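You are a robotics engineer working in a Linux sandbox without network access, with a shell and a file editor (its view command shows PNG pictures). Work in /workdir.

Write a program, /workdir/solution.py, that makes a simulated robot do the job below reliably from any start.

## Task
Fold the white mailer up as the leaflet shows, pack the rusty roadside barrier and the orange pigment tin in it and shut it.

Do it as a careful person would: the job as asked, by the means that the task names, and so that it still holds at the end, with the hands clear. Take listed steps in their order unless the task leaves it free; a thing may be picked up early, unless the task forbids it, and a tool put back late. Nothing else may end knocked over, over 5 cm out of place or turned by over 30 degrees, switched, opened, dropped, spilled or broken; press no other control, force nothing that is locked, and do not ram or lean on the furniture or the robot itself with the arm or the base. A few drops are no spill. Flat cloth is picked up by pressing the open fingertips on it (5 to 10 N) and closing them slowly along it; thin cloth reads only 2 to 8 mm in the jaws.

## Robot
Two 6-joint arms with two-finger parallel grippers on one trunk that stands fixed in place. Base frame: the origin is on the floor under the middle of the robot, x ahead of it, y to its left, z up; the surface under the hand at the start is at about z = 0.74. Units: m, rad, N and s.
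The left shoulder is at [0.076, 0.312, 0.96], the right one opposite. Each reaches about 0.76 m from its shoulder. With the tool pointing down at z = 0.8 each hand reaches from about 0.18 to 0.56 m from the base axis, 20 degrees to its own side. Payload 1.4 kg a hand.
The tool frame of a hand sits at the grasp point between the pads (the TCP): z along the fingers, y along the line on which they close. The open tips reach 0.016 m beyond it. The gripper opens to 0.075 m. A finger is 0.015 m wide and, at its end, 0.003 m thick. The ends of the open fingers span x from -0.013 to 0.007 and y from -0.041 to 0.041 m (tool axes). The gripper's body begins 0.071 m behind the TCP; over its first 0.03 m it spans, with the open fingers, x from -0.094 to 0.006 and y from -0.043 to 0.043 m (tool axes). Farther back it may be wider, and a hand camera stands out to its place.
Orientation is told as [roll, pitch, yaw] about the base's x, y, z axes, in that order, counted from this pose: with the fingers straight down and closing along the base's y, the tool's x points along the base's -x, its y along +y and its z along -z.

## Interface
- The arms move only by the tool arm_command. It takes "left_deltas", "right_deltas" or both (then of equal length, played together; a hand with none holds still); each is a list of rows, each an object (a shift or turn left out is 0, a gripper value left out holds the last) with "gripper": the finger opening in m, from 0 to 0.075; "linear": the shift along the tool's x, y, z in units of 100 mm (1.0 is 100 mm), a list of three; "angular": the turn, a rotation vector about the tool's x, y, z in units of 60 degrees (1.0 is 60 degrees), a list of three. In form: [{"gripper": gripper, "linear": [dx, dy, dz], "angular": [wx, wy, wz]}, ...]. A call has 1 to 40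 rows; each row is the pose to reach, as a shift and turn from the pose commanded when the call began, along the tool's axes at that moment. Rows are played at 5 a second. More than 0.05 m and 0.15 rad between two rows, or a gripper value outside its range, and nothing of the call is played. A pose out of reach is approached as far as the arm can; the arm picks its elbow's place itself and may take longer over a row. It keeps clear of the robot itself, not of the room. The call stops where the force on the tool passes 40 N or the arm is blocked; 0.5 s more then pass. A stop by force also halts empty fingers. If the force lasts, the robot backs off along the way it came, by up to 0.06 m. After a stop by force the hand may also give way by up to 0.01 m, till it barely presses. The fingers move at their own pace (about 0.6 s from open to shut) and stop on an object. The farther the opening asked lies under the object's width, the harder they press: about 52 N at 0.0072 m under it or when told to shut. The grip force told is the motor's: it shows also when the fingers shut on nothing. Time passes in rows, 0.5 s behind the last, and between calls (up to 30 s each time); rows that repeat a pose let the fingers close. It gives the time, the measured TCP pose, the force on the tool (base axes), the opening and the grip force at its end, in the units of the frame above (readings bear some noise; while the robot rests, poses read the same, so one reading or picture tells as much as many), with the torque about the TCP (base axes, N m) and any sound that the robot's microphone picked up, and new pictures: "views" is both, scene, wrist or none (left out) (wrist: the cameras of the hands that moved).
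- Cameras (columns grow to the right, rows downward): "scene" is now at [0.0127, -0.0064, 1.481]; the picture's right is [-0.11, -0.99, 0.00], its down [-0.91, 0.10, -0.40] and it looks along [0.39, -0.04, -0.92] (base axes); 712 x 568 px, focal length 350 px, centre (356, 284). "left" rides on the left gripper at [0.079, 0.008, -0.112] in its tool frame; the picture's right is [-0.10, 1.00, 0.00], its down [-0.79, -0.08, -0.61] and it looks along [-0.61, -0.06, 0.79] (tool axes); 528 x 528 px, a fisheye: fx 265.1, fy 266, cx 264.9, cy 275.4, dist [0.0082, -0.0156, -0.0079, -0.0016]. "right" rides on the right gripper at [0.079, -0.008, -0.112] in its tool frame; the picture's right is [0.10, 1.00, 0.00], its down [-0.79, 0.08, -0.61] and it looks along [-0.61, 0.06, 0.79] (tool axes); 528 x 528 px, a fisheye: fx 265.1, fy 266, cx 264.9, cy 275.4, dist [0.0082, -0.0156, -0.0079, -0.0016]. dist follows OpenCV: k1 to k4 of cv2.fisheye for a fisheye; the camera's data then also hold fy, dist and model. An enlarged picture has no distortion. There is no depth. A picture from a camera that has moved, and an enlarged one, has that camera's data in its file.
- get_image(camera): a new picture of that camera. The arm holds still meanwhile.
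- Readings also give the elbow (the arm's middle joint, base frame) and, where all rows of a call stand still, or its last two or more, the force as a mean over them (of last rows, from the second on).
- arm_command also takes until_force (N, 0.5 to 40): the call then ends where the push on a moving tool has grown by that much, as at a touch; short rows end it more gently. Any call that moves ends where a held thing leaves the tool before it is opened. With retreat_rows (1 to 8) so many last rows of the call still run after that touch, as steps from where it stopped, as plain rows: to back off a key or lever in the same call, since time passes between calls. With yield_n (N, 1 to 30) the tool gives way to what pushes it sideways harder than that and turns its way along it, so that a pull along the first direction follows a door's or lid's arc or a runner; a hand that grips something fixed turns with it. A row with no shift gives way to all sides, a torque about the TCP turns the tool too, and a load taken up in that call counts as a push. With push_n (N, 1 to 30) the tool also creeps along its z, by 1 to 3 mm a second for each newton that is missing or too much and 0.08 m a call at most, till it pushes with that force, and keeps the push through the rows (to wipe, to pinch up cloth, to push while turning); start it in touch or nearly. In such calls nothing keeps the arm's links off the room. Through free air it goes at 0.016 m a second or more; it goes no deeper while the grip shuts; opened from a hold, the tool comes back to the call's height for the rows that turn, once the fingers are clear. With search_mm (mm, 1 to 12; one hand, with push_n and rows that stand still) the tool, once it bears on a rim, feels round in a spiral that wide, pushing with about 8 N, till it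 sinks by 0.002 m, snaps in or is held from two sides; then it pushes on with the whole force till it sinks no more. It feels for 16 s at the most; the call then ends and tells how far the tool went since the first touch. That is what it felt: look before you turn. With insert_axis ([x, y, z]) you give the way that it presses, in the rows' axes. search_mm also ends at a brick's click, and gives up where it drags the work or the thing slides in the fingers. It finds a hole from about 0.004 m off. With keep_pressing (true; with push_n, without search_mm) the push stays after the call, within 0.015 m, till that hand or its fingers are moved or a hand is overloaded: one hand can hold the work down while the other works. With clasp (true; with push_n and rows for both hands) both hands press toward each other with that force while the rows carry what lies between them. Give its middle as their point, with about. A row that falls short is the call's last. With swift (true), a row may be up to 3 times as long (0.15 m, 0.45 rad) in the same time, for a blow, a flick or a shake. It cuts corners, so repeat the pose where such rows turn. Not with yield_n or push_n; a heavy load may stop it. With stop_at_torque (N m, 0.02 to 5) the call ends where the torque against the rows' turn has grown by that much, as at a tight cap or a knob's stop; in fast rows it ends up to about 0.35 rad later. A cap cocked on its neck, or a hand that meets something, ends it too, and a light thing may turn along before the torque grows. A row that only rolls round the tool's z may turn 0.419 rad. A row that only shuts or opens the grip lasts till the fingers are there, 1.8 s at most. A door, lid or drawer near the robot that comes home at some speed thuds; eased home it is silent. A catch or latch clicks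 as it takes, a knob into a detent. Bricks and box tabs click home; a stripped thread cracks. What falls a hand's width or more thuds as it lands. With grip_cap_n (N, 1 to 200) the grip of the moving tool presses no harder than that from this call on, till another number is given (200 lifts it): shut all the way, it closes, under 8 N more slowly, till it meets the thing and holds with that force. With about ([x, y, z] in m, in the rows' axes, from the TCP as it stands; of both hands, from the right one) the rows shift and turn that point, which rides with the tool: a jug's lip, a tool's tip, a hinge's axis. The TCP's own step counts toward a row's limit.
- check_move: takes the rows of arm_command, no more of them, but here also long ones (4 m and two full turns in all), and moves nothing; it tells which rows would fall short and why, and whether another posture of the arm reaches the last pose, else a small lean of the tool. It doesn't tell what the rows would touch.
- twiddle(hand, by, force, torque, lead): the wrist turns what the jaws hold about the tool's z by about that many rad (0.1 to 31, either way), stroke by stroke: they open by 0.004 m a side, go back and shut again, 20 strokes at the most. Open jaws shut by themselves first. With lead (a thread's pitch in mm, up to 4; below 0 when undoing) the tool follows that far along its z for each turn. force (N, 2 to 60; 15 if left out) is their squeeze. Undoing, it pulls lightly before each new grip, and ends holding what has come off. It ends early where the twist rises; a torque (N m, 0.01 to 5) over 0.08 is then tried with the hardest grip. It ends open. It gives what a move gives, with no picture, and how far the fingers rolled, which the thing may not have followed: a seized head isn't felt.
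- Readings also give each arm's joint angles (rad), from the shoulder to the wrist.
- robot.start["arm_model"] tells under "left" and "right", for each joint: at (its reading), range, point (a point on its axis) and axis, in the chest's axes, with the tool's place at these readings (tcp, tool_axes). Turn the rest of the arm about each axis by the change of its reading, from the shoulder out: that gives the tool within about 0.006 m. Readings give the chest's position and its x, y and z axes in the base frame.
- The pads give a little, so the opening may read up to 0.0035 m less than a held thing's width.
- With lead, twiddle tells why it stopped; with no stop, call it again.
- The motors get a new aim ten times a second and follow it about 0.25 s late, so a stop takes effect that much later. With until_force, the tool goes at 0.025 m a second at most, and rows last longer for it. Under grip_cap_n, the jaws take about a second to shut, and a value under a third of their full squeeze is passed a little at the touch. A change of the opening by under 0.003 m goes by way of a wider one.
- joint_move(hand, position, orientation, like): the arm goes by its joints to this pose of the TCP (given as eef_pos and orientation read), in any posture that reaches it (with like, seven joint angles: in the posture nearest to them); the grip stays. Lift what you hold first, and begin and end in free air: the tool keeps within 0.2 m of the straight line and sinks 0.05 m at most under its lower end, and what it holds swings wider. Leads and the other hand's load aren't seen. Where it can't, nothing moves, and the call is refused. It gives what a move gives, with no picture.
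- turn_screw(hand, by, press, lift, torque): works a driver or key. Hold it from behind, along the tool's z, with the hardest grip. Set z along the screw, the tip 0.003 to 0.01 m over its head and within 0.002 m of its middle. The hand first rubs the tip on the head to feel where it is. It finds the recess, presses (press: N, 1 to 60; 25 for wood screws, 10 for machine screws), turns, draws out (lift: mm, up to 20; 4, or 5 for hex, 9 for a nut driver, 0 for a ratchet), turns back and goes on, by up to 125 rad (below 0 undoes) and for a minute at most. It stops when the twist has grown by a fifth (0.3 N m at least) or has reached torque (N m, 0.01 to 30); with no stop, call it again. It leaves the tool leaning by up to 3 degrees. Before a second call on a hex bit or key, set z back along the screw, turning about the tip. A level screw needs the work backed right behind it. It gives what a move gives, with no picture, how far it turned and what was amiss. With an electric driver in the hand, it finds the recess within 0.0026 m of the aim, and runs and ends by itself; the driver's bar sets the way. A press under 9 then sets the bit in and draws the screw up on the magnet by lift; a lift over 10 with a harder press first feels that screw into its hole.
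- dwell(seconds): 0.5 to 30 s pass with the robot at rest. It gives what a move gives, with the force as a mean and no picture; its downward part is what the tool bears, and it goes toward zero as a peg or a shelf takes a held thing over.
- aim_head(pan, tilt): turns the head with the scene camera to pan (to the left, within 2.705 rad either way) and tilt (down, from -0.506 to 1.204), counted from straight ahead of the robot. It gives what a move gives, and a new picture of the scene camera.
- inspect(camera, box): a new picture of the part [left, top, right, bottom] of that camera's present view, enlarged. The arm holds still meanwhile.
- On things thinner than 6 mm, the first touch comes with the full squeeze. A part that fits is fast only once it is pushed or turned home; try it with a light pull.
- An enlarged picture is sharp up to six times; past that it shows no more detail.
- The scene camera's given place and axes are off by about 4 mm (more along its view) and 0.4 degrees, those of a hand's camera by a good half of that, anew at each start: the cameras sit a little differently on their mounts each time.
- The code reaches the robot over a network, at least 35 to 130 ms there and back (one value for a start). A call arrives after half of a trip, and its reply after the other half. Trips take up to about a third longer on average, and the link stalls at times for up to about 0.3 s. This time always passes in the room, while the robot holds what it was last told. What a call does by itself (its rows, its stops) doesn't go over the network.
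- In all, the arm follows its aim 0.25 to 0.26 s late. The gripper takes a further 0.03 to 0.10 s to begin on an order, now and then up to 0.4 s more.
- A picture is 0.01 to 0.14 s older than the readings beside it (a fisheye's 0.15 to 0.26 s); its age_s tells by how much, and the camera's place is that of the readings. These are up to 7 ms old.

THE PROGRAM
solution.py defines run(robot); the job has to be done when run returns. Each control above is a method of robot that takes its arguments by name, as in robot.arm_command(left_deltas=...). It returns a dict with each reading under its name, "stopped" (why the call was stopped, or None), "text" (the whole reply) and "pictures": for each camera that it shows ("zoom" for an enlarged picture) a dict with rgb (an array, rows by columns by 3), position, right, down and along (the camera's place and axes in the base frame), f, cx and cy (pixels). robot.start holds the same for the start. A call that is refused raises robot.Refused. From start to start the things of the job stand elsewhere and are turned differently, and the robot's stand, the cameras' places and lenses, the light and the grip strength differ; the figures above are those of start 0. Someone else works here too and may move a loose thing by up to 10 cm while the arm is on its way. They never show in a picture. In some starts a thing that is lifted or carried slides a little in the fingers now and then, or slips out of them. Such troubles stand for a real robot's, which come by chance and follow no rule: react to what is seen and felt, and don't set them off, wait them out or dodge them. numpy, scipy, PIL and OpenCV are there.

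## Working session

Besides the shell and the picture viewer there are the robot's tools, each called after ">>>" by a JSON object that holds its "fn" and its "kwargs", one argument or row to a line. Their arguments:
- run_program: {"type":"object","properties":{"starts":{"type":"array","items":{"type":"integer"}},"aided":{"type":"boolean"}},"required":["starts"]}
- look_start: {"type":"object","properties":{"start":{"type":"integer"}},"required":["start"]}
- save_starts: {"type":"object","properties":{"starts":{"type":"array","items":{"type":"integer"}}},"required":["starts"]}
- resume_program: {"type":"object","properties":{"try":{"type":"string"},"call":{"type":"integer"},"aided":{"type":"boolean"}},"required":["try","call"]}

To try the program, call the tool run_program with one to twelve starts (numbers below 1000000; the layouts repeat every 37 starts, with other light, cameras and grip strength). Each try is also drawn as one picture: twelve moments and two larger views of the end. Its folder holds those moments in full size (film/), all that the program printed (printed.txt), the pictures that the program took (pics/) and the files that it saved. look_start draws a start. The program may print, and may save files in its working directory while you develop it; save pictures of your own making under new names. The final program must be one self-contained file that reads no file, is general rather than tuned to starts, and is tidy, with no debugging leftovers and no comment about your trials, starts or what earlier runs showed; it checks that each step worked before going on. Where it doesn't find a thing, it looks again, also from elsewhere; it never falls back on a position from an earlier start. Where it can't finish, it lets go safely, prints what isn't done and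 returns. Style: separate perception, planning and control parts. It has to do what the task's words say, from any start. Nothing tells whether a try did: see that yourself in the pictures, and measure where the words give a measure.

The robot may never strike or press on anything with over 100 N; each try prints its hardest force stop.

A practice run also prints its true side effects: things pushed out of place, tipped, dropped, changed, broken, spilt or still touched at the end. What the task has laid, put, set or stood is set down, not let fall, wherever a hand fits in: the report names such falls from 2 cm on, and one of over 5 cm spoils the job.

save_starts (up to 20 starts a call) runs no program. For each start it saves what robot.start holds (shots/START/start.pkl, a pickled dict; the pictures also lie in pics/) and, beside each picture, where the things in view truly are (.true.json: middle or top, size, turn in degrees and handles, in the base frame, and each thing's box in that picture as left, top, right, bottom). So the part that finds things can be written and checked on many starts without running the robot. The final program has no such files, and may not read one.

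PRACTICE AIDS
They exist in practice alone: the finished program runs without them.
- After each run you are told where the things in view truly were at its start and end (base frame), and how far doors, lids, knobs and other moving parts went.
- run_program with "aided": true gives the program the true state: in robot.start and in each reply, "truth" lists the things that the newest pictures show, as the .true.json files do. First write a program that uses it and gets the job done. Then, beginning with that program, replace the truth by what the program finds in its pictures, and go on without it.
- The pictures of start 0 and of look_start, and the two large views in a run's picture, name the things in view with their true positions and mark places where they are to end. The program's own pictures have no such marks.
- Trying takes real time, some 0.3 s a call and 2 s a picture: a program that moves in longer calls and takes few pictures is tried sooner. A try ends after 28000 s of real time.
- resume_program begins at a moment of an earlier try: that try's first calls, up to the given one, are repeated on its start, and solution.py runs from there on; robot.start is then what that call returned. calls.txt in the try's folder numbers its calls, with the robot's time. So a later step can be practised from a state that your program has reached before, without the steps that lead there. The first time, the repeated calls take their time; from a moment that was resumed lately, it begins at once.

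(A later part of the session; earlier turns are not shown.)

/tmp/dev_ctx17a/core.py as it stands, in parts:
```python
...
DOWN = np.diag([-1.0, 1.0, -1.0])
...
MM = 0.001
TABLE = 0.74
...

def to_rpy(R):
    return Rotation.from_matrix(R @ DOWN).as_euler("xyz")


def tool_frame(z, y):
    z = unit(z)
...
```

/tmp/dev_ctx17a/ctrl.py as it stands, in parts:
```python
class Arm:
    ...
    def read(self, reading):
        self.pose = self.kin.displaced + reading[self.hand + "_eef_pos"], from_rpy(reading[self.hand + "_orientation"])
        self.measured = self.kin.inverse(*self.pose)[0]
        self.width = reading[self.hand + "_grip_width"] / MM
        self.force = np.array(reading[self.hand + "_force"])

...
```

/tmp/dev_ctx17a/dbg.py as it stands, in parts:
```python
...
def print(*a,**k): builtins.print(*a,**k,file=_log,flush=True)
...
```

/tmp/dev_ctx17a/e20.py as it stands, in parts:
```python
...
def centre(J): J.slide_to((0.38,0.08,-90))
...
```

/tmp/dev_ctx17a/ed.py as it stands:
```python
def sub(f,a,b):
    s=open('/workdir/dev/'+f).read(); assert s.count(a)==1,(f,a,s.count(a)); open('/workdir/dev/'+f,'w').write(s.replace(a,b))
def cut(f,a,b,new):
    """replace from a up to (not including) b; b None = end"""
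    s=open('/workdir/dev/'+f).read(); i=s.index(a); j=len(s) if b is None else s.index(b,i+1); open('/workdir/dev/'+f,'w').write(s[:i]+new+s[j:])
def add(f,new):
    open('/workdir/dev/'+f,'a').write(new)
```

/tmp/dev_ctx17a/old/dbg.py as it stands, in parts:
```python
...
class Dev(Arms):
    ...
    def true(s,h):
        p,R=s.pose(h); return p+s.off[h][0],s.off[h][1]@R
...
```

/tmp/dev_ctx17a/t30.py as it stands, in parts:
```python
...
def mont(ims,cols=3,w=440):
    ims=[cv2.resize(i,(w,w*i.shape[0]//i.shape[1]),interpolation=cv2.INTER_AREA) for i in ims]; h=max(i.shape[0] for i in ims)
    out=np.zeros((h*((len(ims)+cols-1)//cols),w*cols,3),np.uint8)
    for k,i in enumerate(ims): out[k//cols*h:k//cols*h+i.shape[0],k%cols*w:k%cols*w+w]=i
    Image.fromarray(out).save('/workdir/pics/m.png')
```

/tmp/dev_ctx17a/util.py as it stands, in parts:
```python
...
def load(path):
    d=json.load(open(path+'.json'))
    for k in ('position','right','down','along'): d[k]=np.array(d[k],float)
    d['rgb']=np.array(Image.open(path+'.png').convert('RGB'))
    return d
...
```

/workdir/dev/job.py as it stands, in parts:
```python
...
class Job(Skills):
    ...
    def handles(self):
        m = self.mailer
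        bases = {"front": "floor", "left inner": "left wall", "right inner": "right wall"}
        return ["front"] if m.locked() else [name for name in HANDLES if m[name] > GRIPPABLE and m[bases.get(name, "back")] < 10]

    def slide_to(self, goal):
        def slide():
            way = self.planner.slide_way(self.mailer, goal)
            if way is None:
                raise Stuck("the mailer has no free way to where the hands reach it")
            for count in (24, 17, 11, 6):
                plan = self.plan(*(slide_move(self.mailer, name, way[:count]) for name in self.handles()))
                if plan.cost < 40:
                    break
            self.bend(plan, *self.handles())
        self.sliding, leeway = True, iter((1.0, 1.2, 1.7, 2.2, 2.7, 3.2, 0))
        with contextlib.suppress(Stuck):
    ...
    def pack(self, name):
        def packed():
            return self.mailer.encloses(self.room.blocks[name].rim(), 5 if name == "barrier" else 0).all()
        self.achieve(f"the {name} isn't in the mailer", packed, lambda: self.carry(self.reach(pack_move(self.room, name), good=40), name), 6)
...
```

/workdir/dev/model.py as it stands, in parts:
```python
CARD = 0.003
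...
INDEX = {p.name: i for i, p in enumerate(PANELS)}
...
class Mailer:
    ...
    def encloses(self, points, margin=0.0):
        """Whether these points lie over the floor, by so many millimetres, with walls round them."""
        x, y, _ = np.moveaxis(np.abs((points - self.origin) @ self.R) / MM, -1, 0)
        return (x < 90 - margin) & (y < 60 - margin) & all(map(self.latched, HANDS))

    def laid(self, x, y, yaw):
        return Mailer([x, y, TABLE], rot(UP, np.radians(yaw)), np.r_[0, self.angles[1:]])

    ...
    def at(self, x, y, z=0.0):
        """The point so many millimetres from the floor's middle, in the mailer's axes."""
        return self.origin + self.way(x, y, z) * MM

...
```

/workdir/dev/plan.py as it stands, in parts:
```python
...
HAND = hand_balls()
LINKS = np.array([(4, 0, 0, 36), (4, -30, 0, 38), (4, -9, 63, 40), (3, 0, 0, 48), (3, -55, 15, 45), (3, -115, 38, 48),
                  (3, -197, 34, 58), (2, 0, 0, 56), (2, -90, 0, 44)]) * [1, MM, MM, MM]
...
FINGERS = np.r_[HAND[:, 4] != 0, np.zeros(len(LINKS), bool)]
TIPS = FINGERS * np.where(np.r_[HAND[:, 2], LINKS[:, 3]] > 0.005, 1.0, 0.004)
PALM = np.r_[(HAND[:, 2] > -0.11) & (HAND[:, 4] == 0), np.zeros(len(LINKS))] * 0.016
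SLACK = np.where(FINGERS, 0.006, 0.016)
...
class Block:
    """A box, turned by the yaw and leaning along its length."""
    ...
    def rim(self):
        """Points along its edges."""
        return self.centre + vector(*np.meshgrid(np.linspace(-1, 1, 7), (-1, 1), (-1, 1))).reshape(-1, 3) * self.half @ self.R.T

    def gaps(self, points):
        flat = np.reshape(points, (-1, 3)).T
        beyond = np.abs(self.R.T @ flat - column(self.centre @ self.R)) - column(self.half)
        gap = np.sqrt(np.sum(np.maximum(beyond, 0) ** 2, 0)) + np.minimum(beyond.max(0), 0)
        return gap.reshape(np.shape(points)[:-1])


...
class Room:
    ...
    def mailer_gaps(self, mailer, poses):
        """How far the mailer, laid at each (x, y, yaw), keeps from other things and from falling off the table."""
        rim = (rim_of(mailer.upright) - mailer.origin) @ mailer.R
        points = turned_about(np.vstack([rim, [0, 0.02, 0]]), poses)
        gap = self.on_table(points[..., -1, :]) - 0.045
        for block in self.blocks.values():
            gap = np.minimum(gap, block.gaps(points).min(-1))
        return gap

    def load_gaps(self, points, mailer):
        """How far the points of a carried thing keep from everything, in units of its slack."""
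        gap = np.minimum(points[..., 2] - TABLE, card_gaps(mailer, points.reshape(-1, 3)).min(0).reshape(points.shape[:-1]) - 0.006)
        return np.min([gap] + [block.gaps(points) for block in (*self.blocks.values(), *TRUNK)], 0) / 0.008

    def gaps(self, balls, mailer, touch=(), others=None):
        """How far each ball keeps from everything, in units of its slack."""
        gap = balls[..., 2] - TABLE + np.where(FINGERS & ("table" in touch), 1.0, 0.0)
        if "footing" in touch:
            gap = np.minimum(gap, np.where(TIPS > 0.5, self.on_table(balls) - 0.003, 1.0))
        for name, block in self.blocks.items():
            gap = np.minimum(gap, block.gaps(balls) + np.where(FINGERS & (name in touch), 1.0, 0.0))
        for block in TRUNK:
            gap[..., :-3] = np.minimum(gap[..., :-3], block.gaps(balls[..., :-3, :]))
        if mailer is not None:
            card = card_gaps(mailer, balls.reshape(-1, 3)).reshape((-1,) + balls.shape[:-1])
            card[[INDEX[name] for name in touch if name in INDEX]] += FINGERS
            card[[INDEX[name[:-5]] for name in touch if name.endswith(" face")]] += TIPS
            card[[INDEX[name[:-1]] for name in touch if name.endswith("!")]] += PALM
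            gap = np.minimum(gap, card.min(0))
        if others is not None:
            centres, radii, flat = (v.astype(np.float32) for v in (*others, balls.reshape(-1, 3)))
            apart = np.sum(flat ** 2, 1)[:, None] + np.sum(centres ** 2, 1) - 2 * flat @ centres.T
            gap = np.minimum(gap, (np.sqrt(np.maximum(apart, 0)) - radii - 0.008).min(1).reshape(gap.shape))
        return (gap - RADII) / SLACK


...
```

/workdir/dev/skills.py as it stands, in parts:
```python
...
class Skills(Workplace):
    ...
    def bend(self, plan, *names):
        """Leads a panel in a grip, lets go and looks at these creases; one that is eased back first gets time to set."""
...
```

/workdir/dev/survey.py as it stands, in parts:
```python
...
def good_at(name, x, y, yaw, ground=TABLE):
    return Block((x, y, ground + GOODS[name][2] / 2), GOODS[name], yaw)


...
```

```bash
cd /workdir; cat > /tmp/t.py <<'EOF'
exec(open('/workdir/dev/t30.py').read())
d='/workdir/runs/068_start50/'
J=pickle.load(open(d+'cp_left.pkl','rb'))[0]
print(np.round([J.room.near,J.room.far,J.room.right,J.room.left],3),{k:(b.centre.round(3).tolist(),round(np.degrees(b.yaw))) for k,b in J.room.blocks.items()})
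ims=[np.array(Image.open(d+'pics/'+n).convert('RGB')) for n in '551_right.png 556_scene.png 559_zoom.png 561_zoom.png 592_right.png 602_scene.png'.split()]
mont(ims)
for n in '559_zoom 561_zoom 592_right 604_scene'.split():
    try: print(n,[(t['name'],t.get('centre'),t.get('yaw')) for t in json.load(open(d+'pics/'+n+'.true.json'))['things'] if 'mailer' not in t['name']])
    except Exception as e: print(n,e)
EOF
python3 /tmp/t.py 2>&1 | cut -c1-400; cat dev/survey.py | sed -n '75,161p'
```

```text
[ 0.21   0.8   -0.45   0.465] {'next table': ([0.6, -0.78, 0.74], 0), 'leaflet': ([0.708, -0.232, 0.849], 4), 'barrier': ([0.332, -0.271, 0.752], 150), 'tin': ([0.482, -0.293, 0.75], 0)}
559_zoom [Errno 2] No such file or directory: '/workdir/runs/068_start50/pics/559_zoom.true.json'
561_zoom [Errno 2] No such file or directory: '/workdir/runs/068_start50/pics/561_zoom.true.json'
592_right [Errno 2] No such file or directory: '/workdir/runs/068_start50/pics/592_right.true.json'
604_scene [Errno 2] No such file or directory: '/workdir/runs/068_start50/pics/604_scene.true.json'


def find_leaflet(top, wood, table, covered):
    """The board that stands at the back of the table, from the line of its foot."""
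    near, far, right, left = table
    light, _, blue = top.tones(wood)
    x, y = np.moveaxis(top.xy, -1, 0)
    pale = (blue > 0.12) & (light > 0) & ~covered & (x > near) & (x < far - 0.03) & (y > right) & (y < left)
    boards = blobs(pale, 3, 9)
    if not boards or boards[0].sum() * top.cell ** 2 < 0.015:
        return None
    columns = np.flatnonzero(boards[0].any(0))
    foot = top.xy[boards[0].argmax(0)[columns], columns]
    on_line = np.abs(foot[:, 0] - np.median(foot[:, 0])) < 0.04
    for within in (0.02, 0.01, 0.006):
        line = np.polyfit(foot[on_line, 1], foot[on_line, 0], 1)
        on_line = np.abs(foot[:, 0] - np.polyval(line, foot[:, 1])) < within
    end = foot[on_line, 1].max() + 0.005
    yaw = -np.arctan(line[0])
    return leaflet_at(np.polyval(line, end), end, yaw)


GOODS = {"barrier": (0.144, 0.036, 0.024), "tin": (0.041, 0.041, 0.019)}


def good_at(name, x, y, yaw, ground=TABLE):
    return Block((x, y, ground + GOODS[name][2] / 2), GOODS[name], yaw)


def shape_of(name, yaw, cell):
    """For the cells round one of the goods, how many millimetres they lie outside its outline, and where in its axes."""
    half = np.array(GOODS[name][:2]) / 2
    span = np.arange(-int((half[0] + 0.014) / cell), int((half[0] + 0.014) / cell) + 1) * cell
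    radius = half[0] if name == "tin" else 0.008
    local = vector(span[:, None], span) @ rot(UP, yaw)[:2, :2]
    beyond = np.abs(local) - half + radius
    outside = np.linalg.norm(np.maximum(beyond, 0), axis=-1) + np.minimum(beyond.max(-1), 0) - radius
    return outside / MM, np.moveaxis(local, -1, 0)


def band(outside, low, high):
    return np.clip(np.minimum(outside - low, high - outside) / 2 + 0.5, 0, 1)


def mean_under(values, stencil):
    """For each cell, the mean of the values under a stencil that is laid round it."""
    return cv2.filter2D(values.astype(np.float32), -1, (stencil / stencil.sum()).astype(np.float32),
                        borderType=cv2.BORDER_CONSTANT)


def tin_scores(top, red):
    """For each cell, how well an orange ring round it fits the picture."""
    orange, outside = np.where(top.seen, np.clip((red - 0.08) / 0.2, 0, 1), 0.2), shape_of("tin", 0, top.cell)[0]
    rings = (1.0, -4.5, -0.5), (-0.4, -9, -5), (-0.15, 1, 5), (-0.6, 10, 14)
    return sum(weight * mean_under(orange, band(outside, low, high)) for weight, low, high in rings)


def barrier_scores(top, light, yaw):
    """For each cell, how well a dark bar round it, with a lighter ground on all sides, fits the picture."""
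    outside, (along, across) = shape_of("barrier", yaw, top.cell)
    slope = np.stack(np.gradient(light, top.cell / MM), -1) @ rot(UP, yaw)[:2, :2]
    rise = np.tanh(np.maximum(np.abs(slope) - 0.012, 0) / 0.07) * np.sign(slope)
    edge = band(outside, -0.6, 0.6)
    ends = [mean_under(np.maximum(s * rise[..., 0], 0), edge * (s * along > 0.068)) for s in FLIP]
    sides = [mean_under(np.maximum(s * rise[..., 1], 0), edge * (s * across > 0.015)) for s in FLIP]
    dark = mean_under(np.clip(-light / 0.3, 0, 1) * np.where(top.seen, 1, 0.55), band(outside, -30, -3))
    return (0.5 * np.minimum(*sides) + 0.1 * sum(sides) + 0.15 * sum(ends)) * np.clip(2.5 * dark - 1, 0, 1)


def find_good(name, view, around, within, cell, ground, on_ground, yaws=np.radians(np.arange(0, 180, 4))):
    """The barrier or the tin, so far at most from a place; None if it isn't there.

    It stands on a plain ground of this height; on_ground tells for places whether they belong to that.
    """
    top = Overhead(view, around - within - 0.09, around + within + 0.09, cell,
                   ground + (GOODS[name][2] if name == "tin" else 0.002))
    plain = on_ground(vector(top.xy[..., 0], top.xy[..., 1], ground))
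    places = plain & (np.abs(top.xy - around) < within).all(-1)
    best = 0.27, None
    if places.any() and (plain & top.seen).any():
        wood = wood_colour(top) if ground == TABLE else None
        light, red, _ = top.tones(np.median(top.colour[plain & top.seen], 0) if wood is None else wood)
        for yaw in [0.0] if name == "tin" else yaws:
            score = places * (tin_scores(top, red) if name == "tin" else barrier_scores(top, light, yaw))
            if score.max() > best[0]:
                best = score.max(), good_at(name, *top.xy.reshape(-1, 2)[score.argmax()], yaw, ground)
    return best[1]
```

View /workdir/pics/m.png

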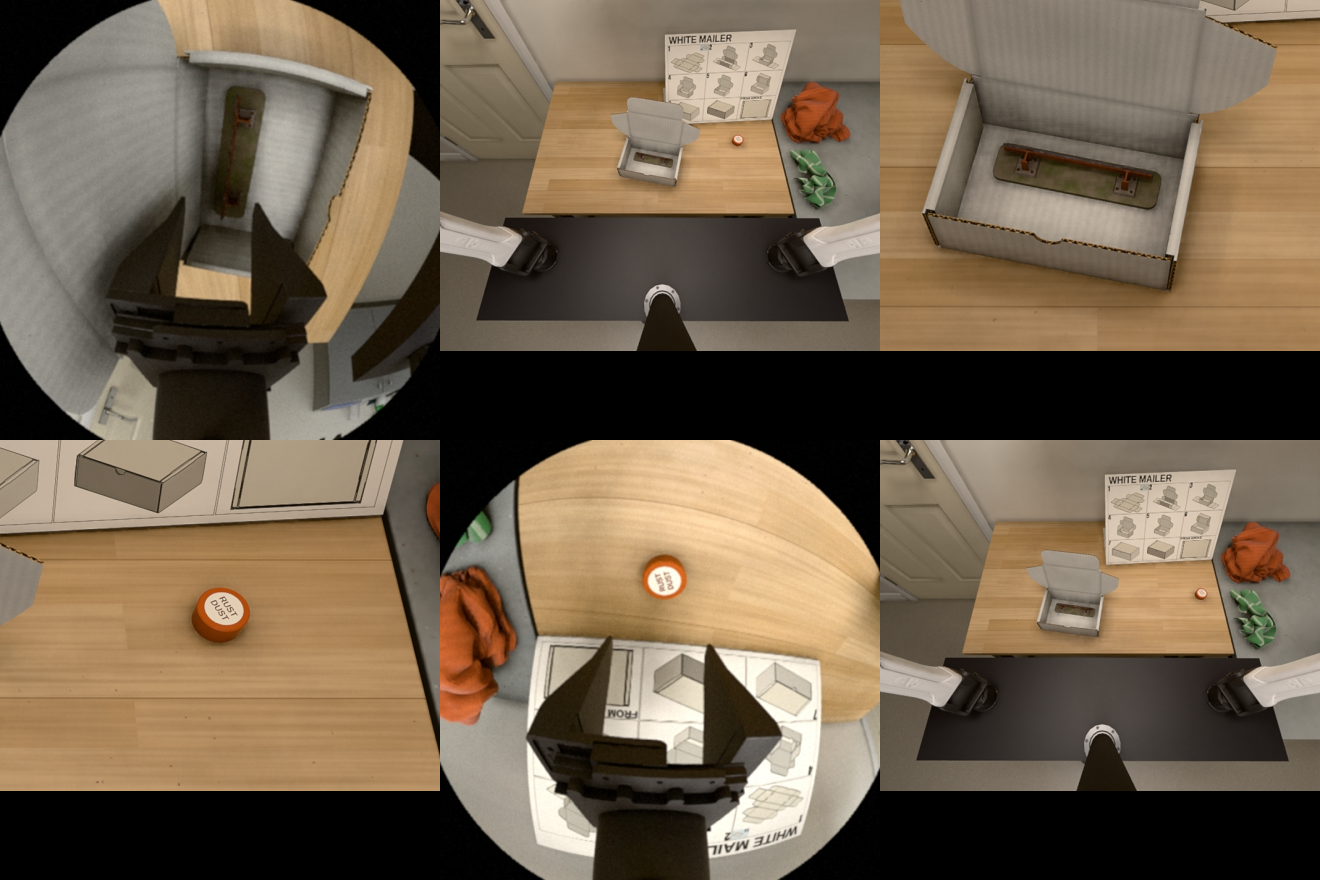

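```bash
cd /workdir; cat > /tmp/p.py <<'EOF'
from ed import *
sub('job.py','''self.room.blocks[name].rim(), 5 if name == "barrier" else 0).all()''','''self.room.blocks[name].rim(), -4).all()''')
sub('plan.py','''        for block in self.blocks.values():
            gap = np.minimum(gap, block.gaps(points).min(-1))
        return gap
''','''        for block in self.blocks.values():
            if not mailer.encloses(block.centre):
                gap = np.minimum(gap, block.gaps(points).min(-1))
        return gap

    def move_contents(self, before, after):
        """What lies in the mailer goes along with it."""
        for name, block in self.blocks.items():
            if before.encloses(block.centre):
                centre = after.at(*(block.centre - before.origin) @ before.R / MM)
                self.blocks[name] = Block(centre, 2 * block.half, block.yaw + np.radians(after.yaw - before.yaw))
''')
sub('job.py','''            self.bend(plan, *self.handles())
''','''            before = self.mailer
            try:
                self.bend(plan, *self.handles())
            finally:
                self.room.move_contents(before, self.mailer)
''')
sub('plan.py','''            card[[INDEX[name[:-5]] for name in touch if name.endswith(" face")]] += TIPS
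''','')
sub('plan.py','''TIPS = FINGERS * np.where(np.r_[HAND[:, 2], LINKS[:, 3]] > 0.005, 1.0, 0.004)
''','''TIPS = FINGERS & (np.r_[HAND[:, 2], LINKS[:, 3]] > 0.005)
''')
sub('plan.py','np.where(TIPS > 0.5, self','np.where(TIPS, self')
sub('core.py','''def to_rpy(R):
    return Rotation.from_matrix(R @ DOWN).as_euler("xyz")


''','')
EOF
PYTHONPATH=dev python3 /tmp/p.py; grep -n '" face\|face"' dev/{strokes,moves,skills,work,job}.py; grep -n "to_rpy" dev/{core,model,vision,survey,plan,strokes,moves,ctrl,eyes,work,skills,job,dbg,why}.py; ./mkd.sh e29; cd /workdir; (OMP_NUM_THREADS=1 timeout 200 python3 dev/dry.py 9 left 2>&1 | cut -c1-250); cat > /tmp/t.py <<'EOF'
exec(open('/workdir/dev/t30.py').read())
J=pickle.load(open('/workdir/runs/068_start50/cp_left.pkl','rb'))[0]
m=J.mailer; J.room.blocks['barrier']=good_at('barrier',*m.at(10,23)[:2],np.radians(m.yaw),TABLE+CARD)
m2=m.laid(0.4,0.1,-80); J.room.move_contents(m,m2); b=J.room.blocks['barrier']; print((b.centre-m2.origin)@m2.R*1000,np.degrees(b.yaw),J.room.mailer_gaps(m2,m2.pose))
EOF
python3 /tmp/t.py
```

```text
#9 table [ 0.31 -0.38  0.53] front=90 back=89 Lfe=90 Lbe=90 Lwall=90 Ltop=90 Linner=90 Rfe=90 Rbe=90 Rwall=90 Rtop=90 Rinner=90 @440,30,-96
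 pack: >(0.39,0.03,-102) front:L0 barrier:R1 tin:R1 [7s cpu, 78s]
 wings: Lwing:L3 Rwing:R0 front:R0 Lwing:L1 front:L0 Rwing:R0 [15s cpu, 192s]
 shut: flap:R2 back wall:R0 flap:L0 lid:L0 [21s cpu, 281s]
 end:    {} []
[21s cpu, 281s]
[10. 23. 15.] -80.00000000000001 0.1000941379733421
```

```bash
cd /workdir
rm -rf /tmp/dev_ctx18a; cp -r dev /tmp/dev_ctx18a; tail -3 solution.py
```

```text
STAGES=[('sur',sur),('cal',cal),('aside',lambda J:(J.clear_table(),goods(J)))]+[(n,nth(i)) for i,n in enumerate('edges ends front right left pack wings shut'.split(),3)]+[('end',goods)]
def run(robot):
    stages(robot,Job,STAGES)
```

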